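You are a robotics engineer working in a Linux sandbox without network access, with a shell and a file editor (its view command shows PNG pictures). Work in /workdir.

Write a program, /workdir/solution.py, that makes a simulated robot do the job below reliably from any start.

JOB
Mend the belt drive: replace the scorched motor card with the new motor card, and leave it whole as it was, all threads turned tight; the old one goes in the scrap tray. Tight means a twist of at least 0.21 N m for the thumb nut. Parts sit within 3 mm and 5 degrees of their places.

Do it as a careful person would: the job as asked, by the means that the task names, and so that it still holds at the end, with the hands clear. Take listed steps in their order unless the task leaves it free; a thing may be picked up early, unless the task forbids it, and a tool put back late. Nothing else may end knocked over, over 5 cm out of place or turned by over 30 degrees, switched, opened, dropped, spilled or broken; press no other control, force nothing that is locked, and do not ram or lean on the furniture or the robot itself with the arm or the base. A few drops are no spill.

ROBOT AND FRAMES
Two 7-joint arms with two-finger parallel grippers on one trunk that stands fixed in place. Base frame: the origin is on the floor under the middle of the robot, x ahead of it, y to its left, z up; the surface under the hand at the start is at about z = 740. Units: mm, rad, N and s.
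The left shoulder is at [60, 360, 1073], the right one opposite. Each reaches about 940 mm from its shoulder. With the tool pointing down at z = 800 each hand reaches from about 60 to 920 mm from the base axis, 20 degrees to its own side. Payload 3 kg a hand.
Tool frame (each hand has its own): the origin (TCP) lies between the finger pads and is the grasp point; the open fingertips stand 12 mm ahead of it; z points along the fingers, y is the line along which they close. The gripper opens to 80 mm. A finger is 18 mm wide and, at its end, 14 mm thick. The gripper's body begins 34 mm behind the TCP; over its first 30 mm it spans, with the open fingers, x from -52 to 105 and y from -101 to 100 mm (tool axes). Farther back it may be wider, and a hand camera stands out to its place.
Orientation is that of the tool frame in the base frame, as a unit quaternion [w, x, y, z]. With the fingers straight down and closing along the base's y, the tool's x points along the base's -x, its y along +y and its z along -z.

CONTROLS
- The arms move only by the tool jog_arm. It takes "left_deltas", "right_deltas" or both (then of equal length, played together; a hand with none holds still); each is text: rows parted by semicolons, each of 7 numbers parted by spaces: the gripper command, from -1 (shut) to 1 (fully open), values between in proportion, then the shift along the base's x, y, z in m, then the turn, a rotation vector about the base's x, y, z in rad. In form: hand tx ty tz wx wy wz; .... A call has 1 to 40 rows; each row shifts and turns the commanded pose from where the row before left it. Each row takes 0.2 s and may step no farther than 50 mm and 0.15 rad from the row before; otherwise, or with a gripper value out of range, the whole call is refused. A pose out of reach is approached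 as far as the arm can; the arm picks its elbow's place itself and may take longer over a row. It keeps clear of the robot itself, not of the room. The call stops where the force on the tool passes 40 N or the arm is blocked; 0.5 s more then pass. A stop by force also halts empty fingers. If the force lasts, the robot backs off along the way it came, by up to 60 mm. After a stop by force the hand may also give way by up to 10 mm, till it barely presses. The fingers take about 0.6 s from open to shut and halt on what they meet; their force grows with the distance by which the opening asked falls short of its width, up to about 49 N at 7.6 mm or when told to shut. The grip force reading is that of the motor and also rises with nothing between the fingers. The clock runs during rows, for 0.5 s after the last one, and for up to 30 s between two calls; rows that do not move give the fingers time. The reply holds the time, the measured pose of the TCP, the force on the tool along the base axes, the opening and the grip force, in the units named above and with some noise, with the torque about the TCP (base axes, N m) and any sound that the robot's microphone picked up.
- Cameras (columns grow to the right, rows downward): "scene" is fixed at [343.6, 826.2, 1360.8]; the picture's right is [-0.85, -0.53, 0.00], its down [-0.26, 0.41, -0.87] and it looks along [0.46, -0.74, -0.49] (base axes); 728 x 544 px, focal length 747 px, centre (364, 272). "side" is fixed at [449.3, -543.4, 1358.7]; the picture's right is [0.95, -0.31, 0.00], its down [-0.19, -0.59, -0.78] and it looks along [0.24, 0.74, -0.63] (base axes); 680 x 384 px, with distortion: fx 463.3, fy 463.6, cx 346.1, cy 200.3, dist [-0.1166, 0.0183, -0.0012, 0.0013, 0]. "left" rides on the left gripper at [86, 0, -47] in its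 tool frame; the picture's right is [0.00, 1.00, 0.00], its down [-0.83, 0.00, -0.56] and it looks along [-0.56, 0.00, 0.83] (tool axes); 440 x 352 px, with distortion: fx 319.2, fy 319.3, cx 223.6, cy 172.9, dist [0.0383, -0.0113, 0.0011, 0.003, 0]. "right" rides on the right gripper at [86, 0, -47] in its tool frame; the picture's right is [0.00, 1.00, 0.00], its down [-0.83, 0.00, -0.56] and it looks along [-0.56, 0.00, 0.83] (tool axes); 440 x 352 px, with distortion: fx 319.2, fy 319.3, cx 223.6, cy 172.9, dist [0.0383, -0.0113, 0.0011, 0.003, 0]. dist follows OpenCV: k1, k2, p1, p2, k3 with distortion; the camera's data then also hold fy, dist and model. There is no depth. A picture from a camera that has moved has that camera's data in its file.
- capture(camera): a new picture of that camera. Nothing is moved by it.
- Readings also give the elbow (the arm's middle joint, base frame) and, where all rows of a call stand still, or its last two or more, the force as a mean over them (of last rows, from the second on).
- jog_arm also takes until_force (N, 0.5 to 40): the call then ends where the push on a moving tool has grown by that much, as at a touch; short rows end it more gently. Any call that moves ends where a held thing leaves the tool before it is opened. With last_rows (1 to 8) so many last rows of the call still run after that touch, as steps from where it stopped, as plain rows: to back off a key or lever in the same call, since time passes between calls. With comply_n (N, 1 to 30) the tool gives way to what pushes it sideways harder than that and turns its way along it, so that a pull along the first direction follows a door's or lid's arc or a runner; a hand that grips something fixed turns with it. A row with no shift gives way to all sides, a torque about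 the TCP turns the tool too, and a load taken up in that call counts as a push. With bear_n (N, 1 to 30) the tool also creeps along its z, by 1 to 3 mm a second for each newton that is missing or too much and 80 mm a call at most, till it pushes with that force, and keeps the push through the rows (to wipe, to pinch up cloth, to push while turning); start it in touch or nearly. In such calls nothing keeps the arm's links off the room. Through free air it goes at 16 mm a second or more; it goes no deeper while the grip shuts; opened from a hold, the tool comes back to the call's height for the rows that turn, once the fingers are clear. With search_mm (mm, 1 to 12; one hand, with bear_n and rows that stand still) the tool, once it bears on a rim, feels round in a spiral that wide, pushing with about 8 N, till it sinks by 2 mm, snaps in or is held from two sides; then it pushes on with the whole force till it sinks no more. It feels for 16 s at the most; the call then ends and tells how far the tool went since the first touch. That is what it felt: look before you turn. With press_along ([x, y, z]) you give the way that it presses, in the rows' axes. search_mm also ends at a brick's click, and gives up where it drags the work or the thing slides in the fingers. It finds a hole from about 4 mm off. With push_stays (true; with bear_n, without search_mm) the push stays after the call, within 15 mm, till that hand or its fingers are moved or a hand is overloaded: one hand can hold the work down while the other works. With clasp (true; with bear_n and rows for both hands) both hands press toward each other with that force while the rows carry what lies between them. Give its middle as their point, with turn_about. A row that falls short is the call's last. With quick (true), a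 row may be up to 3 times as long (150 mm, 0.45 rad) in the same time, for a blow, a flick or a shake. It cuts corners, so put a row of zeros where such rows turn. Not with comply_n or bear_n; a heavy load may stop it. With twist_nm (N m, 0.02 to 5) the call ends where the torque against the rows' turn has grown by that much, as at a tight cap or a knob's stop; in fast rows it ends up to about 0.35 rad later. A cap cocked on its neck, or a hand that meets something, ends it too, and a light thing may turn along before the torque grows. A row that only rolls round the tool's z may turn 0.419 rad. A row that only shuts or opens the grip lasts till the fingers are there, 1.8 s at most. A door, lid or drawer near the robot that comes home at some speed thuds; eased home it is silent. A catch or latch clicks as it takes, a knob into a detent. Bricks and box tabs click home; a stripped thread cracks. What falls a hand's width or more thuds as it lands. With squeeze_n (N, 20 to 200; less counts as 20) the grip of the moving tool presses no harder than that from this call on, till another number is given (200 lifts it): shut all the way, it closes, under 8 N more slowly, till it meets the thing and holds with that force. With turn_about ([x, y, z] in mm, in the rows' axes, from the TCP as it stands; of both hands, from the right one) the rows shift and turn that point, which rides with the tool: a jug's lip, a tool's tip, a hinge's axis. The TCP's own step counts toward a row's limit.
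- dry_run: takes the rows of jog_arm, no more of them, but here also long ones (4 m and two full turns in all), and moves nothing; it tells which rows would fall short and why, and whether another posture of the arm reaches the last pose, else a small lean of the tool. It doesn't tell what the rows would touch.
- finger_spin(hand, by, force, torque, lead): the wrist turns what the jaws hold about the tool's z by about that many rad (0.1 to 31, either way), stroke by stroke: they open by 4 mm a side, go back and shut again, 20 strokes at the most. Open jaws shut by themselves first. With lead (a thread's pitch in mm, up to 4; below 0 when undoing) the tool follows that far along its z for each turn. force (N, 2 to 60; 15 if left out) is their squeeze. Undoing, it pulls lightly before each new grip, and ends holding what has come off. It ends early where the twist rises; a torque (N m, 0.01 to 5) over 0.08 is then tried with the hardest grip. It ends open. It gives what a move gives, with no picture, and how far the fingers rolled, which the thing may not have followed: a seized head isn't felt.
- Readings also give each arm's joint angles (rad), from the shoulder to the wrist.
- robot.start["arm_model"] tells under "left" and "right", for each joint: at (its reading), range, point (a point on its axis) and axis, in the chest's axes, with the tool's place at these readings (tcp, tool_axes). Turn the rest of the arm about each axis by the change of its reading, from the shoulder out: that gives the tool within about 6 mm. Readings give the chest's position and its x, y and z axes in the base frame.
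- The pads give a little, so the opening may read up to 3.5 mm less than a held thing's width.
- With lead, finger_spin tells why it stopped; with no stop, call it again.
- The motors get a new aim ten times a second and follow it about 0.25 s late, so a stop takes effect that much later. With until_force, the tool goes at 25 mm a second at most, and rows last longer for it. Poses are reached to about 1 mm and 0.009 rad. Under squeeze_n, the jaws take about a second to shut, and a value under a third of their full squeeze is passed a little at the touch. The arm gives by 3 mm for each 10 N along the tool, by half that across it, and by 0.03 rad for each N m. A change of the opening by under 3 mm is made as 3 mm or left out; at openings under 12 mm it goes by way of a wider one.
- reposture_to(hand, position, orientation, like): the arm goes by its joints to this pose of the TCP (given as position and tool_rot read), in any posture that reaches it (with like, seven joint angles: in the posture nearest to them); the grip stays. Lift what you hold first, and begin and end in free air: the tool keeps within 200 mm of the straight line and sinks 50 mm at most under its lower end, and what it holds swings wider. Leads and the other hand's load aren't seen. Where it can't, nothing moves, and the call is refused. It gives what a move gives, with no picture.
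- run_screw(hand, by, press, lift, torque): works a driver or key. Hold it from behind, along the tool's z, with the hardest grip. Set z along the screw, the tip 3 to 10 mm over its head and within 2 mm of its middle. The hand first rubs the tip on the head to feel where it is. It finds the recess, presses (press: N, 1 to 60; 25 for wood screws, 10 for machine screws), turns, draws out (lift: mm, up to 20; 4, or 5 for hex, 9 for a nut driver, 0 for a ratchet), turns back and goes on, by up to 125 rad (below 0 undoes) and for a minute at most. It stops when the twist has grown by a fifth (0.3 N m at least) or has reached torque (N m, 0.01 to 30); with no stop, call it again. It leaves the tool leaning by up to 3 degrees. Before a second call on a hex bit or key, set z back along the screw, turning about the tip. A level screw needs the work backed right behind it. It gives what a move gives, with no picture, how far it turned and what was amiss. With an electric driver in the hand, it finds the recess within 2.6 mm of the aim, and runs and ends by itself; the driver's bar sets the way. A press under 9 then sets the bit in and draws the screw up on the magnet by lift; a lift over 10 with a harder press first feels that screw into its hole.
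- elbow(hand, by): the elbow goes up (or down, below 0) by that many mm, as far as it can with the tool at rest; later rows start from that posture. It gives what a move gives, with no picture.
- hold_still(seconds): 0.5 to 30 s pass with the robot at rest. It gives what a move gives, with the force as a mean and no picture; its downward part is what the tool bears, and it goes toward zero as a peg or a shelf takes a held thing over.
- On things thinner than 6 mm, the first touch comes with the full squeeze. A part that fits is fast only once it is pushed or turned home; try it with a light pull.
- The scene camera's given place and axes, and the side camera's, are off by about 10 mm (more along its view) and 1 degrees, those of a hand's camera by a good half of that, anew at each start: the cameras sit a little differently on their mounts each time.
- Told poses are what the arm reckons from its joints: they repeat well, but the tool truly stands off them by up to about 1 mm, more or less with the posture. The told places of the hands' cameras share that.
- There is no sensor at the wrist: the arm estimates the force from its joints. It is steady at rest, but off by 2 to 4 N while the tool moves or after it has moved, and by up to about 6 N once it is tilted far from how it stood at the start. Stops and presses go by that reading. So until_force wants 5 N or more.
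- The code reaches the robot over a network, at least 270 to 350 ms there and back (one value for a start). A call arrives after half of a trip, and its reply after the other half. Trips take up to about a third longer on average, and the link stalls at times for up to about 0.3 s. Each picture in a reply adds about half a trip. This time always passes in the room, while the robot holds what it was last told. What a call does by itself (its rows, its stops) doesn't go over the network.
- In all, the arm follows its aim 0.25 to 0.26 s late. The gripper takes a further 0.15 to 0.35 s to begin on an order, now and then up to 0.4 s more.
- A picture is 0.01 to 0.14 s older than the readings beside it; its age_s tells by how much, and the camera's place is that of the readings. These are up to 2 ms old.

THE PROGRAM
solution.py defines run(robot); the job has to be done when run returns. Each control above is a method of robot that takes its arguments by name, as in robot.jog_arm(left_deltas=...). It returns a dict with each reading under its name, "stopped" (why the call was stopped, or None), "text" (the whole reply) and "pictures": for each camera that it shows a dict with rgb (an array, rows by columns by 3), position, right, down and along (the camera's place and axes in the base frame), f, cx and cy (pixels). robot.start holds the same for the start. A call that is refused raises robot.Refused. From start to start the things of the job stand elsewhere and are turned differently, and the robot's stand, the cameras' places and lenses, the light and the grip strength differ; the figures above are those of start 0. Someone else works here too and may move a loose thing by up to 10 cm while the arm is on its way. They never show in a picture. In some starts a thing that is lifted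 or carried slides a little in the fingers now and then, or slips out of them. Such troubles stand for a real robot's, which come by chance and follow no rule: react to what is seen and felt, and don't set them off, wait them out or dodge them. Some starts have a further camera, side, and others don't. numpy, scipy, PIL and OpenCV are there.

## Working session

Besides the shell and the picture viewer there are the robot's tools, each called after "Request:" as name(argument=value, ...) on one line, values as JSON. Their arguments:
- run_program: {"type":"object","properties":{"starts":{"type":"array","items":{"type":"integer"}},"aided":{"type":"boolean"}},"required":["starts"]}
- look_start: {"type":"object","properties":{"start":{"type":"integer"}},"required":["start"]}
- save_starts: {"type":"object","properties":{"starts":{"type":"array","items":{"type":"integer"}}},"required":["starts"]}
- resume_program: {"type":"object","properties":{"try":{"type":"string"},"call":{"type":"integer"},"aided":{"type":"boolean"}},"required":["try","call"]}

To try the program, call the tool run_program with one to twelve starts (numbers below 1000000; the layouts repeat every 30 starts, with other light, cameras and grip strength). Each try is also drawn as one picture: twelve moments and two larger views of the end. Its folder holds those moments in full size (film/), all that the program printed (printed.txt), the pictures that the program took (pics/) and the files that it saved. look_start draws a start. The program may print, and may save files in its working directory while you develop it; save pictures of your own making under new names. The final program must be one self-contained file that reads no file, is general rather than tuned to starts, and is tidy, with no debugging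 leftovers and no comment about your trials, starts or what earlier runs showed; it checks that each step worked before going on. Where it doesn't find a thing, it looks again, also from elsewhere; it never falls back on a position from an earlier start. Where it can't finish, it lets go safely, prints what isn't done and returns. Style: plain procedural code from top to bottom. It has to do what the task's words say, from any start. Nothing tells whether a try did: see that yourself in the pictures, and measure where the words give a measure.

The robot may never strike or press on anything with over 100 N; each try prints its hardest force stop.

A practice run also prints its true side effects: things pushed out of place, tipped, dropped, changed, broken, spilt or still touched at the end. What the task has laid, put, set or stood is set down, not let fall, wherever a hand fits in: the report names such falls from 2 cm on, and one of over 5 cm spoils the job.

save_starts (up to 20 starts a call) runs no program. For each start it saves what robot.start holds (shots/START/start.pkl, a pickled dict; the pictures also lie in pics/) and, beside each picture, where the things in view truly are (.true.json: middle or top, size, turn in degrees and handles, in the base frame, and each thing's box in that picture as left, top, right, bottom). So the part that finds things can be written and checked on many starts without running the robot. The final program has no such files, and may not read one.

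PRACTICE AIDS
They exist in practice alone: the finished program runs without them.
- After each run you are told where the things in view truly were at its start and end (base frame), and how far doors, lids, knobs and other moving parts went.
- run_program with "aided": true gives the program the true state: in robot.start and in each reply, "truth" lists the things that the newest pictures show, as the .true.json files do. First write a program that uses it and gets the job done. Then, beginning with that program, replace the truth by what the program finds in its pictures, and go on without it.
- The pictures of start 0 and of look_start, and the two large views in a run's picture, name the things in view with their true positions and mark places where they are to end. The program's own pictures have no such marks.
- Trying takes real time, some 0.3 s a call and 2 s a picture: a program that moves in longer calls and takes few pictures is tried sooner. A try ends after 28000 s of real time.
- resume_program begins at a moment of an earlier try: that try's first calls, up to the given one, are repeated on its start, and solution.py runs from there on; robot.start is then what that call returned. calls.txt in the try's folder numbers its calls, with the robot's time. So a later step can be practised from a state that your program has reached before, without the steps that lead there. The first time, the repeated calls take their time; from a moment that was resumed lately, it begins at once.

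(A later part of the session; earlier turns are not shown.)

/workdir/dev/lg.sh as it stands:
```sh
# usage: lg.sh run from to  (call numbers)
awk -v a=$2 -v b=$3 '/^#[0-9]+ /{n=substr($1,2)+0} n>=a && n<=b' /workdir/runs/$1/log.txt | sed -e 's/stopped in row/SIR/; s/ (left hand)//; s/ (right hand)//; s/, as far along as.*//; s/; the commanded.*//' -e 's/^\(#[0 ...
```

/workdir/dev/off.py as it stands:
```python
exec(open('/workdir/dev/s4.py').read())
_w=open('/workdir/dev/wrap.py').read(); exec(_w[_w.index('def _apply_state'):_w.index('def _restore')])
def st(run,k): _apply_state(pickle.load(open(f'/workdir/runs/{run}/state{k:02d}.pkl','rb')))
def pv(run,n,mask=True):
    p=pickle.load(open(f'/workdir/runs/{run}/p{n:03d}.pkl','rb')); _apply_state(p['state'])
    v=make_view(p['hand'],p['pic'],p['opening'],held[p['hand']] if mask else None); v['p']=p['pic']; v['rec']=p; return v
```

```bash
cd /workdir && sh dev/lg.sh 017_start41 90 113 175 | grep -v "TRUE thumb nut \[75"; echo; sh dev/lg.sh 017_start59 212 228 175
```

```text
#90 l stroke [678.3, -37.3, 885.2] y83 l0 e 0.2 -0.3 0.2|0.1 0.4 0.5 F 1 -2 -0 Tz -0.17 w 27.2 44.9 j103 
#91 l wind_back [678.2, -37.4, 885.7] y-215 l1 e -0.1 -0.1 0.5|0.5 -0.6 -0.5 F -1 -1 -2 Tz -0.08 w 42.2 0.1 j-172 
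#92 l stroke [678.2, -37.5, 886.0] y83 l1 e 0.0 -0.1 -0.5|0.4 0.6 0.4 F 1 -2 -1 Tz -0.06 w 27.2 44.8 j105 
#93 l wind_back [678.1, -37.4, 885.9] y-216 l2 e -0.1 0.1 -0.1|0.2 -0.3 -0.5 F -2 -1 -0 Tz -0.03 w 42.2 0.0 j-172 
#94 l stroke [678.0, -37.5, 886.5] y83 l2 e -0.1 -0.1 -0.2|-0.1 0.4 0.6 F 1 -1 -1 Tz -0.11 w 27.2 45.6 j104 
#95 l wind_back [678.2, -37.1, 886.6] y-216 l2 e 0.2 0.4 0.1|0.4 0.2 -0.5 F -1 -1 -0 Tz -0.06 w 42.2 0.0 j-172 
#96 l stroke [678.3, -37.6, 887.9] y83 l2 e 0.1 -0.5 0.5|-0.2 -0.2 0.3 F -1 0 -2 Tz -0.08 w 27.0 45.5 j104 
#97 l wind_back [677.9, -37.7, 888.3] y-216 l2 e -0.4 -0.1 0.4|0.2 0.1 -0.4 F -1 -1 -2 Tz -0.31 w 42.0 0.1 j-172 
#98 l stroke [678.2, -37.3, 889.1] y82 l2 e 0.3 0.4 -0.0|-0.1 0.2 0.6 F -0 -1 -1 Tz -0.09 w 26.8 45.3 j104 
#99 l wind_back [678.7, -37.3, 888.7] y-216 l2 e 0.5 0.0 -0.4|0.2 -0.1 -0.2 F -0 -1 -1 Tz -0.11 w 41.5 0.1 j-172 
#100 l stroke [678.2, -37.5, 889.3] y82 l2 e -0.5 -0.2 -0.2|0.0 0.5 0.2 F -0 0 -2 Tz -0.05 w 26.8 44.7 j104 
#101 l wind_back [678.5, -37.1, 889.6] y-217 l2 e 0.3 0.4 0.3|0.2 -0.2 -0.3 F 0 -0 -1 Tz -0.04 w 41.8 0.0 j-173 
#102 l stroke [678.5, -37.7, 890.5] y82 l2 e 0.0 -0.6 0.1|0.2 -0.1 0.1 F -1 0 -2 Tz -0.18 w 26.8 44.5 j103 
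#103 l feel [678.7, -37.4, 902.3] y81 l2 e 0.2 0.3 -0.2|-0.1 0.1 -0.2 F -1 2 -3 Tz -0.16 w 26.8 45.2 j103 
#104 l go [692.7, 17.1, 929.7] y73 l2 e -119.3 -450.9 -0.3|1.8 -1.1 72.7 F 0 -1 -1 Tz -0.02 w 0.0 35.3 j91 ['SIR 4: the held thing left the tool
!!!! Trying again: the thumb nut slipped out of the fingers.
#105 l go [694.7, 17.7, 882.5] y73 l0 e 2.0 0.1 38.5|0.1 0.4 0.0 F -1 -0 -1 Tz -0.11 w 79.8 0.0 j89 ['SIR 4: the force on the tool passed its limit at 56 N (the readings are f
!!!! Trying again: the left arm was stopped on its way.
#106 l feel<draw_back [695.7, 17.7, 928.8] y73 l0 e 1.0 0.0 -1.2|-0.2 -0.7 -0.0 F -1 -1 -2 Tz -0.02 w 79.8 0.1 j90 
#107 l go [693.8, 16.8, 882.3] y73 l0 e 1.1 -0.8 38.3|0.1 -0.1 0.0 F -1 -1 2 Tz -0.12 w 80.0 0.5 j89 ['SIR 3: the force on the tool passed its limit at 40 N (the readings are 
!!!! Trying again: the left arm was stopped on its way.
#108 l feel<draw_back [693.3, 17.1, 929.7] y73 l0 e -0.5 0.3 -0.3|-0.1 -0.2 -0.0 F -0 0 -1 Tz -0.08 w 79.8 0.0 j90 
#109 l go [694.8, 17.4, 882.2] y73 l0 e 2.1 -0.2 38.2|0.0 0.2 0.0 F -3 -1 3 Tz -0.04 w 80.0 0.6 j90 ['SIR 3: the force on the tool passed its limit at 40 N (the readings are f
!!!! Trying again: the left arm was stopped on its way.
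#110 l feel<draw_back [694.4, 16.8, 928.8] y73 l0 e -0.4 -0.6 -1.2|0.1 -0.1 -0.0 F -1 -0 -1 Tz -0.07 w 79.8 0.0 j91 
#111 l go [693.4, 17.1, 882.5] y73 l0 e 0.7 -0.5 38.5|0.2 0.1 0.0 F -1 -1 2 Tz -0.04 w 79.8 0.5 j90 ['SIR 3: the force on the tool passed its limit at 40 N (the readings are f
!!!! Giving up: the left arm was stopped on its way. Not done: take off the thumb nut; take off the cover; take off the air filter; take off the fan plate; take off the card c
#112 l go<travel [399.5, 520.2, 1098.8] y-0 l0 e -0.5 0.2 -1.2|0.1 0.0 -0.2 F -1 0 -0 Tz -0.12 w 79.8 0.1 j3 
#113 r go<travel [400.0, -519.9, 1100.2] y0 l0 e 0.0 0.1 0.2|0.2 0.2 0.2 F -1 -1 -2 Tz 0.09 w 80.0 0.1 j-17 

#212 r set_jaws [643.8, -356.5, 763.8] y-90 l23 e 0.0 0.0 0.0|0.0 0.0 0.0 F -1 -0 0 Tz 0.31 w 21.8 0.1 j62 
#213 r go [643.3, -356.5, 804.0] y-90 l23 e -0.5 0.0 0.2|-0.0 0.0 -0.0 F -1 1 -2 Tz -0.03 w 21.8 0.0 j63 
==== STEP 11 scrap_old_card  t=552 call=213
#214 r go [643.8, -356.9, 929.1] y-90 l23 e 0.5 -0.4 -0.5|0.0 0.0 -0.2 F -1 1 -2 Tz -0.16 w 21.8 0.0 j69 
#215 r go [671.6, 19.1, 930.1] y90 l10 e 0.3 -0.4 0.5|0.3 -0.2 0.1 F -1 -1 -0 Tz 0.03 w 80.0 0.1 j-41 
#216 PIC 37 right inspect<reach_for<pick
   recognise drive True (670.7 19.9 740.0|-90.7 0.0 0.0) edge 0.66 like 0.58 share 1.00
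     TRUE drive chassis [672.0, 20.0, 810.0] -90.0 0 [740.0, 881.0]
#217 r go [669.8, 20.9, 881.8] y89 l10 e -0.9 1.3 -0.2|-0.1 0.1 0.1 F 0 0 1 Tz 0.08 w 19.9 0.0 j-39 
#218 r go [671.4, 19.3, 843.9] y89 l10 e 0.7 -0.3 -0.1|-0.3 -0.3 -0.4 F -1 -0 1 Tz 0.24 w 19.9 0.0 j-37 
#219 r go [670.2, 19.7, 844.0] y89 l10 e -0.5 0.1 0.0|-0.1 0.1 0.1 F -0 0 -0 Tz 0.1 w 19.9 0.0 j-38 
#220 r feel [670.6, 19.9, 840.5] y89 l10 e 0.4 0.2 18.5|0.1 0.1 -0.0 F -1 0 0 Tz 0.15 w 19.5 0.1 j-38 ['SIR 6: FORCE
#221 r feel [670.7, 19.7, 840.5] y89 l10 e 0.1 -0.2 18.5|-0.0 0.0 0.0 F -1 0 -0 Tz 0.21 w 19.5 0.0 j-38 ['SIR 7: FORCE
!!!! Trying again: the fingers did not get round the scorched card.
#222 r feel<draw_back [670.2, 19.4, 929.4] y89 l10 e -0.5 -0.3 -0.2|-0.1 -0.1 0.0 F -1 -1 -2 Tz 0.01 w 19.9 0.1 j-41 
#223 r go [671.0, 20.0, 929.6] y89 l10 e 0.3 0.1 -0.0|-0.1 0.1 0.1 F -1 -1 -1 Tz 0.1 w 80.0 0.0 j-41 
#224 PIC 38 right inspect<reach_for<pick
   recognise drive True (670.6 19.6 740.0|-90.7 0.0 0.0) edge 0.65 like 0.58 share 1.00
     TRUE drive chassis [672.0, 20.0, 810.0] -90.0 0 [740.0, 881.0]
#225 r go [670.6, 19.4, 882.1] y89 l10 e 0.1 0.2 0.1|-0.1 0.1 0.1 F -0 -0 -1 Tz 0.18 w 20.3 0.1 j-39 
#226 r go [670.4, 19.2, 843.3] y89 l10 e -0.1 0.0 -0.7|-0.1 0.1 -0.4 F -1 -0 1 Tz 0.32 w 20.3 0.0 j-38 
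#227 r feel [670.7, 18.9, 840.6] y89 l10 e 0.3 -0.3 18.6|0.2 0.2 -0.0 F -1 -1 1 Tz 0.24 w 20.3 0.1 j-38 ['SIR 6: FORCE
#228 r feel [670.7, 18.9, 840.6] y89 l10 e 0.0 -0.0 18.6|0.0 -0.0 0.0 F -0 -1 1 Tz 0.24 w 20.3 0.1 j-38 ['SIR 6: FORCE
!!!! Trying again: the fingers did not get round the scorched card.
```

```bash
cd /workdir && n=$(grep -n "missed" runs/017_start35/log.txt | head -1 | cut -d: -f1); sed -n "$((n-16)),$((n+22))p" runs/017_start35/log.txt | sed -e 's/stopped in row/SIR/; s/^\(#[0-9]*\) [0-9]*\/[0-9]*/\1/' | cut -c1-200; python dev/slides.py 017 | awk '{print}' | cut -c1-130
```

```text
     TRUE scorched motor card [755.0, -172.0, 747.0] -109.0 86 [740.0, 755.0]
==== STEP 13 refit card comb t=608 call=239
#240 l go<travel<inspect [606.8, -3.9, 928.0] y-179 l22 e -0.1 -0.4 -0.2|0.1 -0.3 -0.1 F 1 2 1 Tz -0.08 w 80.0 0.0 j23 23 11 -115 
#241 PIC 45 left inspect<fetch<refit
   recognise drive True (624.3 39.0 740.0|-88.5 0.0 0.0) edge 0.66 like 0.48 share 0.86
     TRUE drive chassis [625.0, 40.0, 810.0] -90.0 0 [740.0, 881.0]
#242 l go<travel<inspect [739.7, 198.2, 872.9] y90 l22 e -0.2 -0.3 19.9|0.3 -0.1 0.0 F 0 -1 -0 Tz -0.11 w 80.0 0.1 j21 40 -14 74 
#243 l go<travel<inspect [740.3, 198.4, 852.7] y90 l22 e 0.4 -0.1 -0.3|0.3 0.0 -0.0 F 1 -0 -0 Tz -0.06 w 80.0 0.0 j21 42 -14 73 
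#244 PIC 46 left inspect<reach_for<pick
   recognise card comb True (740.1 179.3 740.0|-179.7 0.0 0.0) edge 1.00 like 1.00 share 1.00
     TRUE card comb [740.0, 181.0, 749.0] 179.0 0 [740.0, 759.0]
#245 l go<reach_for<pick [739.3, 198.4, 823.0] y90 l22 e -0.7 0.1 0.0|-0.2 0.1 -0.0 F 1 -1 0 Tz -0.11 w 21.8 0.0 j20 45 -12 71 
#246 l go<settle<reach_for [740.3, 198.0, 784.6] y90 l22 e 0.3 -0.3 -0.4|-0.2 0.2 -0.1 F 1 -2 2 Tz -0.06 w 21.8 0.1 j19 49 -11 70 
#247 l feel<sink<reach_for [740.3, 197.5, 763.1] y90 l22 e 0.0 -0.5 0.1|0.0 -0.1 0.1 F -0 -1 -0 Tz 0.05 w 21.8 0.0 j19 52 -10 69 
#248 l set_jaws<grasp<pick [740.3, 197.4, 763.2] y90 l22 e 0.0 -0.1 0.1|0.1 0.1 -0.0 F -0 -1 -0 Tz 0.07 w 0.0 37.4 j19 52 -10 69 
#249 l set_jaws<grasp<pick [740.3, 197.4, 763.2] y90 l22 e 0.0 0.0 0.0|0.0 0.0 0.0 F 0 -1 -0 Tz 0.05 w 22.1 0.0 j19 52 -10 69 
!!!! Trying again: the fingers missed the card comb.
#250 l feel<draw_back [740.1, 198.1, 928.7] y90 l22 e -0.2 0.7 0.5|0.0 -0.0 -0.0 F -0 -1 -0 Tz -0.18 w 22.1 0.0 j21 35 -14 78 
#251 l go<travel<inspect [606.7, -3.7, 928.1] y-179 l22 e 0.3 -0.2 -0.1|0.6 -0.0 -0.3 F 2 2 1 Tz -0.1 w 80.0 0.1 j25 23 10 -116 
#252 PIC 47 left inspect<fetch<refit
   recognise drive True (624.7 39.0 740.0|-88.4 0.0 0.0) edge 0.66 like 0.48 share 0.87
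     TRUE drive chassis [625.0, 40.0, 810.0] -90.0 0 [740.0, 881.0]
#253 l go<travel<inspect [740.1, 198.4, 871.0] y91 l22 e 0.1 0.1 18.0|0.3 0.3 0.5 F 0 -2 1 Tz -0.05 w 80.0 0.0 j21 40 -14 75 
#254 l go<travel<inspect [740.0, 198.7, 852.7] y91 l22 e -0.0 0.4 -0.3|0.3 0.3 0.4 F 1 -1 1 Tz -0.13 w 80.0 0.1 j22 42 -15 74 
#255 PIC 48 left inspect<reach_for<pick
   recognise card comb False (740.1 179.3 740.0|-179.7 0.0 0.0) edge 0.14 like -0.19 share 1.00
     TRUE card comb [757.0, 94.0, 749.0] -180.0 0 [740.0, 759.0]
#256 l go<travel<find [678.9, 195.8, 998.4] y-15 l10 e -0.0 0.2 0.1|-0.1 0.1 0.1 F 1 0 -1 Tz -0.16 w 80.0 0.3 j22 26 -8 -2 
#257 PIC 49 left find<inspect<reach_for
   seek card comb True (758.6 94.1 740.0|-178.8 0.0 0.0)
#258 l go<travel<inspect [758.4, 112.9, 853.4] y91 l22 e 0.2 -0.1 0.4|0.1 0.0 -0.6 F 1 -1 1 Tz -0.26 w 80.0 0.0 j25 48 -12 82 
#259 PIC 50 left inspect<reach_for<pick
   recognise card comb True (757.7 92.8 740.0|-178.7 0.0 0.0) edge 0.98 like 1.00 share 1.00
     TRUE card comb [757.0, 94.0, 749.0] -180.0 0 [740.0, 759.0]
#260 l go<reach_for<pick [757.3, 111.8, 822.8] y92 l22 e 0.0 -0.0 -0.2|0.1 0.1 0.3 F 1 0 1 Tz 0.03 w 21.8 0.0 j25 50 -11 82 
#261 l go<settle<reach_for [756.7, 111.6, 801.1] y92 l22 e -0.6 -0.2 16.1|0.1 0.2 0.2 F 1 1 3 Tz -0.43 w 21.8 0.1 j24 53 -10 81 ['SIR 3 (left hand): the force on the tool passed its limit at 40 N (the
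!!!! Trying again: the left arm was stopped on its way.
#262 l feel<draw_back [757.0, 111.6, 928.2] y92 l22 e 0.3 -0.0 0.0|0.1 -0.2 0.1 F 0 -1 -0 Tz -0.07 w 21.8 0.2 j26 41 -13 87 
#263 l go<travel<inspect [607.0, -4.2, 928.1] y-179 l22 e 0.1 -0.7 -0.1|0.0 0.2 -0.4 F 1 2 1 Tz -0.1 w 80.0 0.1 j21 23 14 -115 
017_start0
   p016 l thumb nut      true slide (tool) [ 0.4  0.3 -0.6] tilt 2 believed [0. 0. 0.] w 26.7
   p018 l thumb nut      true slide (tool) [ 0.2  0.3 -0.2] tilt 1 believed [0. 0. 0.] w 26.7
   p020 l cover          true slide (tool) [ 1.1 -0.5  0.2] tilt 0 believed [0.4 0.  0.8] w 13.8
   p023 l air filter     true slide (tool) [ 0.3 -0.5  0.4] tilt 0 believed [-0.4  0.  -0. ] w 57.5
   p026 l fan plate      true slide (tool) [ 0.1  0.3 -0.4] tilt 0 believed [-0.   0.  -0.2] w 49.7
   p029 l card comb      true slide (tool) [ 0.  -0.3 -0.5] tilt 0 believed [ 0.  0. -0.] w 13.0
   p032 r card comb      true slide (tool) [-1.5  0.5 -0.5] tilt 1 believed [ 0.6  0.  -0.2] w 13.2
   p033 r card comb      true slide (tool) [-0.2 -0.4 -1.1] tilt 1 believed [-0.2 -0.   0. ] w 13.2
   p035 l scorched card  true slide (tool) [-1.5 -0.1  0.2] tilt 1 believed [-0.5  0.   0.8] w 9.2
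   p041 l new card       true slide (tool) [-0.5 -0.2  0.3] tilt 0 believed [-0.1  0.   0.2] w 9.5
   p046 r card comb      true slide (tool) [-0.2 -0.5  0.3] tilt 0 believed [-0.3  0.   0.4] w 13.0
   p047 r card comb      true slide (tool) [-1.4  0.3 -0.1] tilt 1 believed [-0.9 -0.2  1.2] w 13.0
   p051 l card comb      true slide (tool) [-0.1  0.5 -0.2] tilt 1 believed [0.4 0.  0. ] w 13.0
   p056 l fan plate      true slide (tool) [ 0.7 -0.1 -0.6] tilt 0 believed [ 0.6  0.  -0.5] w 49.7
   p061 l air filter     true slide (tool) [ 1.5 -0.2 -0.9] tilt 0 believed [ 0.9  0.  -0.1] w 57.5
   p066 l cover          true slide (tool) [ 0.5 -0.3 -0. ] tilt 0 believed [ 0.2  0.  -0.2] w 13.8
   p071 l thumb nut      true slide (tool) [-0.6  0.1 -0.1] tilt 0 believed [-0.1  0.  -0.1] w 26.7
   p077 l thumb nut      true slide (tool) [ 1.2 -0.3  0.6] tilt 2 believed [0.2 0.  0.3] w 26.7
017_start32
   p016 l thumb nut      true slide (tool) [0.7 0.7 0.9] tilt 1 believed [0. 0. 0.] w 26.7
   p018 l thumb nut      true slide (tool) [-0.4 -0.1  0.2] tilt 1 believed [0. 0. 0.] w 26.7
   p020 l cover          true slide (tool) [ 0.4 -0.5  1.2] tilt 0 believed [-0.5  0.   0.5] w 13.9
   p023 r air filter     true slide (tool) [ 0.4  0.4 10.8] tilt 2 believed [-0.   0.   0.1] w 56.9
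   p026 r air filter     true slide (tool) [0.6 0.4 0.3] tilt 0 believed [-0.2  0.  -0.3] w 57.6
   p029 l fan plate      true slide (tool) [-0.  -0.7  0.1] tilt 0 believed [-0.8  0.  -0.2] w 49.8
   p030 l fan plate      true slide (tool) [-0.4  0.1  4.8] tilt 1 believed [-0.3  0.4 -1. ] w 49.7
   p032 l card comb      true slide (tool) [-1.3  0.2  0.9] tilt 3 believed [-0.1  0.   0.1] w 13.0
   p035 l card comb      true slide (tool) [-0.6  0.   0.3] tilt 0 believed [-0.3  0.   0.2] w 13.0
   p038 r scorched card  true slide (tool) [1.4 0.6 0.9] tilt 0 believed [-0.4  0.   1. ] w 9.4
   p039 r scorched card  true slide (tool) [ 0.2 -0.5  1.2] tilt 1 believed [-0.  -0.   1.7] w 9.4
   p044 l new card       true slide (tool) [-0.5 -0.2 -0.9] tilt 0 believed [-0.4  0.  -0.7] w 9.5
   p047 l new card       true slide (tool) [0.5 0.3 0.1] tilt 0 believed [-0.3 -0.  -0.2] w 9.5
   p051 l card comb      true slide (tool) [ 0.1 -0.8  0.3] tilt 2 believed [-0.4  0.  -0.8] w 13.3
   p056 l card comb      true slide (tool) [-0.8 -0.4  0.5] tilt 0 believed [-0.8  0.   0.4] w 13.0
   p061 l fan plate      true slide (tool) [ 1.2 -0.1  0.1] tilt 0 believed [0.1 0.  0.6] w 49.7
   p066 r air filter     true slide (tool) [ 0.2  0.5 -0. ] tilt 0 believed [ 0.5  0.  -0. ] w 57.6
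   p071 l cover          true slide (tool) [-0.9  0.   0. ] tilt 0 believed [-0.9  0.   0.4] w 13.9
   p076 l thumb nut      true slide (tool) [-0.2  0.5 -0. ] tilt 0 believed [-0.1  0.  -0.2] w 26.7
017_start34
   p015 l thumb nut      true slide (tool) [-0.3  0.8  1.6] tilt 1 believed [0. 0. 0.] w 26.7
   p017 l thumb nut      true slide (tool) [1.1 0.3 0.1] tilt 1 believed [0. 0. 0.] w 26.8
   p019 l cover          true slide (tool) [ 1.1 -0.2  0.5] tilt 0 believed [-0.2  0.   0.1] w 13.9
   p022 l air filter     true slide (tool) [ 2.6 -0.6  0.4] tilt 0 believed [0.8 0.  0.2] w 57.8
   p025 l fan plate      true slide (tool) [ 2.7 -0.6 -0.4] tilt 0 believed [ 0.8  0.  -0. ] w 49.8
   p028 l card comb      true slide (tool) [ 0.3 -1.  -0.1] tilt 0 believed [-0.3  0.   0.2] w 13.3
   p031 l card comb      true slide (tool) [-0.7 -1.4  0.7] tilt 0 believed [-0.5  0.   1.8] w 13.0
   p034 r scorched card  true slide (tool) [0.2 1.  1.7] tilt 0 believed [-0.5  0.   0.8] w 9.4
   p041 l new card       true slide (tool) [ 1.9 -0.7  0.6] tilt 0 believed [0.4 0.  0.2] w 9.4
   p046 l card comb      true slide (tool) [-0.4  0.   0.1] tilt 0 believed [0.4 0.  0.4] w 13.3
   p047 l card comb      true slide (tool) [-0.2 -1.4  0.4] tilt 1 believed [-0.   0.   0.9] w 13.3
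017_start35
   p015 l thumb nut      true slide (tool) [ 0.3  0.2 -0.1] tilt 1 believed [0. 0. 0.] w 26.6
   p017 l thumb nut      true slide (tool) [ 1.5  0.5 -0.7] tilt 2 believed [0. 0. 0.] w 26.6
   p019 r cover          true slide (tool) [ 0.5 -1.1  0.8] tilt 0 believed [-0.2  0.   0.8] w 13.8
   p022 l air filter     true slide (tool) [ 0.7 -0.2 -0.2] tilt 0 believed [-0.1  0.  -0.5] w 57.6
   p025 l fan plate      true slide (tool) [ 1.2 -0.2  0.6] tilt 0 believed [0.4 0.  0.4] w 49.6
   p028 l card comb      true slide (tool) [ 0.  -0.7 -1.2] tilt 0 believed [ 0.4  0.  -0.3] w 13.1
   p029 l card comb      true slide (tool) [ 1.3 -0.2 -0.5] tilt 1 believed [-0.5 -0.3  0.5] w 13.1
   p031 l card comb      true slide (tool) [ 0.  -0.5 -0.7] tilt 0 believed [ 0.3  0.  -0.5] w 13.1
   p034 l scorched card  true slide (tool) [0.6 0.7 1.6] tilt 0 believed [0.7 0.  1.2] w 9.3
   p040 l new card       true slide (tool) [ 0.7 -0.1  0.5] tilt 0 believed [0.2 0.  0.4] w 9.3
017_start37
   p016 l thumb nut      true slide (tool) [-0.2 -0.   0.2] tilt 0 believed [0. 0. 0.] w 26.6
   p018 l thumb nut      true slide (tool) [ 0.5 -0.5  0.2] tilt 2 believed [0. 0. 0.] w 27.0
   p020 l cover          true slide (tool) [-1.   0.1 -0.6] tilt 0 believed [-0.   0.  -0.6] w 14.1
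   p023 r air filter     true slide (tool) [ 1.2 -0.4 -0.8] tilt 0 believed [ 1.   0.  -0.5] w 57.8
   p026 l fan plate      true slide (tool) [-0.9 -0.2 -0.4] tilt 0 believed [-0.5  0.  -0.6] w 49.8
   p029 l card comb      true slide (tool) [ 0.9  0.2 -0.3] tilt 0 believed [-0.3  0.   0.1] w 12.9
   p032 l card comb      true slide (tool) [0.1 0.3 0.3] tilt 1 believed [0.2 0.  0.6] w 12.9
   p035 r scorched card  true slide (tool) [-0.1 -0.6  1. ] tilt 0 believed [0.1 0.  0.8] w 9.5
   p041 l new card       true slide (tool) [-0.6 -0.6  0.2] tilt 0 believed [-0.2  0.  -0.1] w 9.5
   p046 l card comb      true slide (tool) [-0.7  0.7  0.8] tilt 0 believed [-0.7  0.   0.6] w 12.9
   p051 l card comb      true slide (tool) [ 0.7 -0.1 -0.3] tilt 0 believed [ 0.1  0.  -0.1] w 12.9
   p060 l fan plate      true slide (tool) [-0.7 -0.5 -0.4] tilt 0 believed [-0.4  0.  -0.2] w 49.8
   p065 r air filter     true slide (tool) [ 0.7 -0.7  1. ] tilt 0 believed [-0.7  0.   0.9] w 57.8
   p070 l cover          true slide (tool) [ 0.7 -0.2 -0.3] tilt 0 believed [ 0.7  0.  -0.1] w 14.1
   p075 l thumb nut      true slide (tool) [-0.2  0.1 -0.3] tilt 0 believed [0.3 0.  0.1] w 26.6
017_start41
   p016 l thumb nut      true slide (tool) [ 0.1 -0.2 -0.3] tilt 1 believed [0. 0. 0.] w 26.8
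017_start52
   p017 l thumb nut      true slide (tool) [ 0.7 -1.1 -0. ] tilt 0 believed [0. 0. 0.] w 26.6
   p019 l thumb nut      true slide (tool) [ 0.1 -0.2 -0.9] tilt 1 believed [0. 0. 0.] w 26.6
   p021 l cover          true slide (tool) [-0.9 -0.7 -0.7] tilt 1 believed [0.4 0.  0. ] w 13.9
   p024 l air filter     true slide (tool) [-0.5  0.7 -0. ] tilt 0 believed [ 0.3  0.  -0.3] w 57.6
   p027 l fan plate      true slide (tool) [0.  0.5 0.4] tilt 0 believed [0.1 0.  0.2] w 49.7
   p030 l card comb      true slide (tool) [ 0.4  0.6 -0.5] tilt 0 believed [-0.1  0.  -0.1] w 13.0
   p033 r card comb      true slide (tool) [ 1.3 -0.9  1. ] tilt 1 believed [-0.4  0.   0.5] w 13.0
   p034 r card comb      true slide (tool) [0.9 0.7 1.1] tilt 1 believed [-0.2  0.7  0.7] w 13.0
   p036 l scorched card  true slide (tool) [-0.   0.4  0.5] tilt 0 believed [1.2 0.  0.6] w 9.4
   p042 l new card       true slide (tool) [-0.7 -0.6  1. ] tilt 0 believed [-0.2  0.   0.5] w 9.4
   p054 r card comb      true slide (tool) [0.6 0.2 0. ] tilt 0 believed [-0.6  0.  -0.1] w 13.0
   p059 l card comb      true slide (tool) [0.7 0.6 0.3] tilt 0 believed [-0.   0.   0.7] w 13.0
   p066 l fan plate      true slide (tool) [-1.3  0.  -0.1] tilt 0 believed [-0.4  0.  -0.2] w 49.7
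   p071 l air filter     true slide (tool) [ 0.2  0.3 -1.3] tilt 0 believed [ 0.1  0.  -0.7] w 57.6
   p076 l cover          true slide (tool) [-1.2  0.3 -0.9] tilt 0 believed [ 0.2  0.  -1.3] w 13.9
   p081 l thumb nut      true slide (tool) [ 0.1 -0.6  0.3] tilt 0 believed [0.3 0.  0.1] w 26.9
   p084 l thumb nut      true slide (tool) [-0.6  0.7 -0.7] tilt 1 believed [-1.6  0.1  0.5] w 26.8
   p088 l thumb nut      true slide (tool) [ 0.9 -0.2  0.2] tilt 0 believed [0.6 0.  0. ] w 26.9
   p092 l thumb nut      true slide (tool) [-0.4  0.8 -0.3] tilt 0 believed [-1.8  0.1  0.7] w 26.8
017_start59
   p019 l thumb nut      true slide (tool) [-0.  -0.1  0.8] tilt 1 believed [0. 0. 0.] w 26.9
   p021 l thumb nut      true slide (tool) [0.9 0.6 0.2] tilt 1 believed [0. 0. 0.] w 26.5
   p023 l cover          true slide (tool) [-1.2 -0.1 -0.4] tilt 0 believed [-0.4  0.  -0.2] w 14.0
   p026 r air filter     true slide (tool) [-0.4 -0.9 -0.5] tilt 0 believed [0.2 0.  0.3] w 57.7
   p029 l fan plate      true slide (tool) [ 0.2 -0.2  0.4] tilt 0 believed [0.9 0.  0.8] w 49.9
   p032 r card comb      true slide (tool) [ 1.4 -0.7  0.8] tilt 0 believed [0.  0.  0.6] w 12.9
   p033 r card comb      true slide (tool) [1.6 1.1 1.1] tilt 1 believed [0.7 0.2 1.2] w 12.9
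   p035 r card comb      true slide (tool) [ 1.1 -0.6  1.4] tilt 0 believed [0.2 0.  0.6] w 12.9
```

```bash
cd /workdir && n=$(grep -n "does not go home" runs/017_start34/log.txt | head -1 | cut -d: -f1); sed -n "$((n-14)),$((n+42))p" runs/017_start34/log.txt | grep -v "draw_back\|go<travel\|scorched\|l go<fit" | sed -e 's/stopped in row/SIR/; s/^\(#[0-9]*\) [0-9]*\/[0-9]*/\1/; s/ (left hand)//; s/, as far along.*//' | cut -c1-180; for s in 0 32 35 37 52; do grep -h "feel<fit_new" runs/017_start$s/log.txt | sed -e 's/stopped in row/SIR/; s/^\(#[0-9]*\) [0-9]*\/[0-9]*/\1/; s/ (left hand)//; s/, as far along.*//' | cut -c1-180; done; sh dev/lg.sh 017_start52 1 700 170 | awk '/STEP 20 /,/STEP 23 /' | grep -v "go<\|l go \|PIC" | head -50
```

```text
#216 PIC 42 left measure_grasp<lower<put
   grasp new card [ 0.44  0.    0.51 -0.    0.61  0.  ] ['0.78', '0.67', '0.97', '0.84'] (626.7 39.5 904.7|-90.3 -0.5 -0.0)
     TRUE motor card [627.0, 40.0, 941.0] -90.0 1 [903.0, 978.0]
#217 l go<settle<lower [627.2, 39.9, 903.8] y-90 l9 e 0.4 0.2 -0.6|-0.1 -0.1 0.1 F -1 1 0 Tz -0.14 w 9.4 34.1 j36 31 -6 -55 
#218 l feel<sink<lower [626.8, 39.4, 842.2] y-90 l9 e -0.4 -0.5 18.5|0.0 0.0 -0.1 F 0 2 1 Tz 0.02 w 9.4 33.9 j36 37 -5 -54 
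#219 l feel<sink<lower [626.8, 39.1, 828.2] y-90 l9 e -0.4 -0.8 4.5|0.1 -0.1 -0.1 F 0 1 1 Tz -0.15 w 9.4 34.1 j37 39 -6 -54 ['SIR 12: FORCE
#220 l set_jaws<let_go<put [626.8, 39.1, 828.2] y-90 l9 e 0.0 0.0 0.0|-0.0 0.0 -0.1 F 1 1 1 Tz -0.05 w 19.5 0.1 j37 39 -6 -54 
#221 l go<let_go<put [627.1, 40.3, 868.2] y-90 l9 e 0.3 1.2 0.0|0.0 -0.0 0.1 F 1 0 -1 Tz -0.13 w 19.5 0.1 j37 34 -6 -55 
#223 l feel<fit_new_card [627.2, 39.1, 846.1] y-90 l0 e 0.4 -0.3 22.7|-0.2 -0.2 -0.0 F 0 1 0 Tz -0.06 w 0.0 26.4 j31 35 -1 -61 ['SIR 14: FORCE
#225 l feel<fit_new_card [627.3, 40.7, 845.6] y-90 l0 e 1.0 -0.2 22.2|-0.1 0.1 0.1 F 2 1 1 Tz 0.01 w 0.0 25.7 j30 35 -1 -61 ['SIR 11: FORCE
!!!! Trying again: the new card does not go home.
#229 l feel<fit_new_card [626.8, 40.2, 845.6] y-90 l0 e 0.2 0.2 22.2|-0.1 -0.2 0.1 F -1 1 3 Tz -0.23 w 0.0 26.2 j30 34 0 -61 ['SIR 15: FORCE
#231 l feel<fit_new_card [627.4, 40.7, 845.5] y-90 l0 e 0.8 0.7 22.1|-0.2 -0.2 0.0 F -1 2 2 Tz -0.06 w 0.0 26.4 j29 35 0 -61 ['SIR 11: FORCE
!!!! Trying again: the new card does not go home.
#235 l feel<fit_new_card [626.7, 40.6, 845.8] y-90 l0 e 0.2 -0.1 22.4|0.0 0.0 0.0 F 1 1 0 Tz 0.05 w 0.0 26.9 j28 35 1 -60 ['SIR 14: FORCE
#237 l feel<fit_new_card [626.8, 40.1, 845.3] y-90 l0 e 0.3 -0.4 21.9|-0.4 -0.1 -0.1 F 1 2 2 Tz -0.12 w 0.0 26.5 j28 34 2 -60 ['SIR 10: FORCE
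!!!! Trying again: the new card does not go home.
#241 l feel<fit_new_card [626.7, 41.0, 845.3] y-90 l0 e -0.1 0.2 21.9|-0.5 -0.2 -0.0 F 0 4 2 Tz -0.07 w 0.0 26.8 j27 34 3 -59 ['SIR 14: FORCE
#243 l feel<fit_new_card [626.6, 39.8, 845.3] y-90 l0 e 0.3 0.4 21.9|-0.6 -0.2 -0.1 F 1 2 1 Tz -0.02 w 0.0 27.0 j27 35 3 -59 ['SIR 10: FORCE
!!!! Trying again: the new card does not go home.
#247 l feel<fit_new_card [627.1, 39.6, 845.1] y-90 l0 e 0.2 -0.1 21.7|-0.0 -0.2 0.5 F 2 0 1 Tz 0.04 w 0.0 27.0 j26 35 4 -58 ['SIR 15: FORCE
#249 l feel<fit_new_card [626.9, 39.6, 840.3] y-90 l0 e 0.7 -1.3 16.9|0.0 0.2 -0.0 F -2 2 3 Tz -0.07 w 0.0 26.3 j26 35 4 -58 ['heard: snap', 'SIR 13: FORCE
#253 PIC 43 left inspect<check_seated<fit_new_card
   recognise drive True (626.9 39.9 740.0|-90.0 0.0 0.0) edge 0.70 like 0.57 share 0.97
     TRUE drive chassis [627.0, 41.0, 810.0] -90.0 0 [740.0, 881.0]
   seated new card True [ 0.48 -1.04  1.29 -1.28 -1.36  0.04] 0.87
     TRUE motor card [627.0, 40.0, 791.0] -90.0 0 [755.0, 827.0]
==== STEP 13 refit card comb t=620 call=253
#255 PIC 44 left inspect<fetch<refit
   recognise drive True (626.7 39.7 740.0|-90.0 0.0 0.0) edge 0.69 like 0.46 share 0.80
     TRUE drive chassis [627.0, 41.0, 810.0] -90.0 0 [740.0, 881.0]
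#228 l feel<fit_new_card [632.1, 100.1, 839.6] y-90 l0 e 0.1 -2.1 16.2|-0.2 -0.2 -0.1 F -3 1 -1 Tz 0.12 w 0.0 34.3 j4 34 21 -53 ['heard: snap', 'SIR 18: FORCE
#262 l feel<fit_new_card [624.6, 39.8, 839.5] y-91 l0 e 1.2 1.0 16.1|0.0 0.2 0.1 F -1 0 -1 Tz 0.08 w 0.0 27.6 j14 36 17 -52 ['heard: snap', 'SIR 17: FORCE
#234 l feel<fit_new_card [625.3, 39.7, 844.5] y-88 l1 e 0.9 0.1 21.1|0.2 -0.2 -0.2 F 0 0 2 Tz 0.08 w 0.0 33.9 j26 35 4 -56 ['SIR 16: FORCE
#236 l feel<fit_new_card [624.6, 39.4, 839.9] y-88 l0 e 0.7 0.6 16.5|0.0 0.0 0.0 F 0 1 -1 Tz -0.07 w 0.0 34.0 j25 35 5 -56 ['heard: snap', 'SIR 13: FORCE
#229 l feel<fit_new_card [633.2, 18.7, 839.2] y-90 l0 e 0.2 -0.7 15.8|0.0 0.0 -0.0 F 1 -0 1 Tz -0.04 w 0.0 27.8 j10 40 23 -47 ['heard: snap', 'SIR 19: FORCE
#287 l feel<fit_new_card [681.4, 180.6, 839.2] y-91 l0 e 0.6 0.3 15.8|-0.2 0.2 -0.0 F -2 3 2 Tz -0.19 w 0.0 29.9 j3 36 14 -67 ['heard: snap', 'SIR 18: FORCE
==== STEP 20 return_holder  t=1280 call=541
   recognise card holder True (804.7 459.0 740.0|-64.8 0.0 0.0) edge 0.90 like 0.87 share 1.00
     TRUE card holder [805.0, 459.0, 752.0] -65.0 0 [740.0, 764.0]
#545 l feel<return_holder [755.5, 436.2, 757.7] y-155 l32 e -0.2 0.0 0.3|0.0 -0.0 -0.0 F -0 2 0 Tz -0.13 w 79.7 0.1 j-126 
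#546 l return_holder [785.1, 442.0, 758.8] y-155 l32 e -123.2 -24.2 1.1|0.7 0.2 0.3 F -5 0 3 Tz 0.08 w 79.7 0.1 j-127 ['SIR 9: FORCE
   recognise card holder True (816.6 466.1 740.0|-60.8 0.0 0.0) edge 0.90 like 0.88 share 1.00
     TRUE card holder [816.0, 465.0, 752.0] -61.0 0 [740.0, 764.0]
#551 l feel<return_holder [769.5, 439.5, 756.5] y-151 l32 e -0.2 0.2 -0.9|0.0 -0.0 -0.0 F -1 1 -0 Tz 0.05 w 79.7 0.0 j-119 
#552 l return_holder [803.6, 444.8, 758.5] y-152 l32 e -104.7 -21.4 2.0|-0.2 0.1 3.2 F -2 2 -0 Tz -0.01 w 79.7 0.2 j-123 ['SIR 9: the force on the tool passed its limit a
   recognise card holder True (830.8 473.1 740.0|-62.2 0.0 0.0) edge 0.90 like 0.85 share 1.00
     TRUE card holder [830.0, 473.0, 752.0] -62.0 0 [740.0, 764.0]
#557 l feel<return_holder [783.2, 448.5, 757.4] y-152 l32 e 0.2 -0.4 -0.0|0.0 -0.0 -0.0 F -2 2 0 Tz -0.08 w 79.7 0.1 j-119 
#558 l return_holder [811.8, 452.2, 759.9] y-153 l32 e -96.5 -14.0 2.5|0.2 0.1 2.2 F -2 3 1 Tz -0.17 w 79.6 0.1 j-125 ['SIR 8: the force on the tool passed its limit at 4
   recognise card holder True (838.7 476.6 740.0|-62.7 0.0 0.0) edge 0.90 like 0.85 share 1.00
     TRUE card holder [838.0, 476.0, 752.0] -62.0 0 [740.0, 764.0]
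!!!! Trying again: the card holder is not back in its place.
   recognise card holder True (838.4 476.5 740.0|-62.7 0.0 0.0) edge 0.90 like 0.85 share 1.00
     TRUE card holder [838.0, 476.0, 752.0] -62.0 0 [740.0, 764.0]
#565 l feel<return_holder [790.9, 453.3, 757.6] y-152 l32 e -0.5 0.3 0.2|-0.0 -0.0 0.0 F 0 2 1 Tz 0.1 w 79.7 0.1 j-121 
#566 l return_holder [810.6, 454.5, 758.8] y-153 l32 e -97.7 -11.7 1.2|-0.1 -0.2 2.1 F -0 3 1 Tz -0.1 w 79.7 0.0 j-124 ['SIR 6: the force on the tool passed its limit at 
   recognise card holder True (840.3 477.6 740.0|-63.1 0.0 0.0) edge 0.90 like 0.84 share 1.00
     TRUE card holder [840.0, 477.0, 752.0] -63.0 0 [740.0, 764.0]
#571 l feel<return_holder [791.9, 453.0, 756.5] y-153 l32 e 0.1 -0.7 -0.9|-0.0 0.1 0.0 F -0 2 -1 Tz 0.02 w 79.7 0.1 j-121 
#572 l return_holder [867.4, 461.6, 759.1] y-154 l32 e -40.9 -4.6 2.6|1.0 0.4 1.5 F -1 2 -2 Tz -0.11 w 79.7 0.0 j-131 ['SIR 18: FORCE
   recognise card holder True (895.4 501.7 740.0|-52.6 0.0 0.0) edge 0.80 like 0.84 share 1.00
     TRUE card holder [895.0, 501.0, 752.0] -52.0 0 [740.0, 764.0]
   recognise card holder True (895.2 501.2 740.0|-52.4 0.0 0.0) edge 0.90 like 0.82 share 1.00
     TRUE card holder [895.0, 501.0, 752.0] -52.0 0 [740.0, 764.0]
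#579 l feel<return_holder [852.1, 469.0, 757.1] y-143 l32 e -0.5 -0.4 -0.3|0.0 0.0 -0.1 F 2 2 -1 Tz -0.02 w 79.7 0.0 j-116 
#580 l return_holder [879.7, 469.0, 759.7] y-148 l32 e -28.6 2.8 2.6|0.2 0.3 6.8 F -2 1 -1 Tz -0.05 w 79.7 0.1 j-126 ['SIR 8: the force on the tool passed its limit at 40
   recognise card holder True (901.2 503.3 740.0|-55.3 0.0 0.0) edge 0.90 like 0.87 share 1.00
     TRUE card holder [901.0, 503.0, 752.0] -55.0 0 [740.0, 764.0]
   recognise card holder True (901.4 503.0 740.0|-55.3 0.0 0.0) edge 0.90 like 0.81 share 1.00
     TRUE card holder [901.0, 503.0, 752.0] -55.0 0 [740.0, 764.0]
!!!! Trying again: the card holder is not back in its place.
#586 l feel<draw_back [820.8, 489.7, 929.9] y10 l5 e 0.0 -0.1 -0.0|0.0 -0.0 0.0 F 0 2 -2 Tz -0.19 w 79.7 0.1 j-6 
   recognise card holder True (901.4 503.0 740.0|-55.3 0.0 0.0) edge 0.90 like 0.84 share 1.00
     TRUE card holder [901.0, 503.0, 752.0] -55.0 0 [740.0, 764.0]
#590 l feel<return_holder [857.6, 472.2, 757.1] y-145 l32 e -0.3 0.4 -0.3|0.1 0.0 0.0 F -1 1 -1 Tz -0.13 w 79.7 0.1 j-120 
#591 l return_holder [879.9, 468.6, 757.8] y-149 l32 e -28.4 2.4 0.7|0.3 0.5 5.6 F -1 1 -1 Tz -0.11 w 79.6 0.1 j-127 ['SIR 7: the force on the tool passed its limit at 40
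   recognise card holder True (904.5 503.8 740.0|-56.3 0.0 0.0) edge 0.90 like 0.86 share 1.00
     TRUE card holder [904.0, 503.0, 752.0] -56.0 0 [740.0, 764.0]
   recognise card holder True (904.7 503.4 740.0|-56.3 0.0 0.0) edge 0.90 like 0.87 share 1.00
     TRUE card holder [904.0, 503.0, 752.0] -56.0 0 [740.0, 764.0]
#598 l feel<return_holder [860.3, 473.5, 757.1] y-146 l32 e -0.2 0.3 -0.3|0.0 0.0 -0.0 F 0 2 -1 Tz -0.16 w 79.7 0.0 j-120 
#599 l return_holder [882.8, 469.7, 759.1] y-150 l32 e -25.5 3.5 2.0|0.5 0.6 5.1 F -0 1 0 Tz 0.04 w 79.7 0.2 j-127 ['SIR 7: the force on the tool passed its limit at 40 N
   recognise card holder True (905.7 503.8 740.0|-56.7 0.0 0.0) edge 0.90 like 0.85 share 1.00
     TRUE card holder [906.0, 503.0, 752.0] -56.0 0 [740.0, 764.0]
   recognise card holder True (906.0 503.9 740.0|-56.7 0.0 0.0) edge 0.90 like 0.82 share 1.00
     TRUE card holder [906.0, 503.0, 752.0] -56.0 0 [740.0, 764.0]
```

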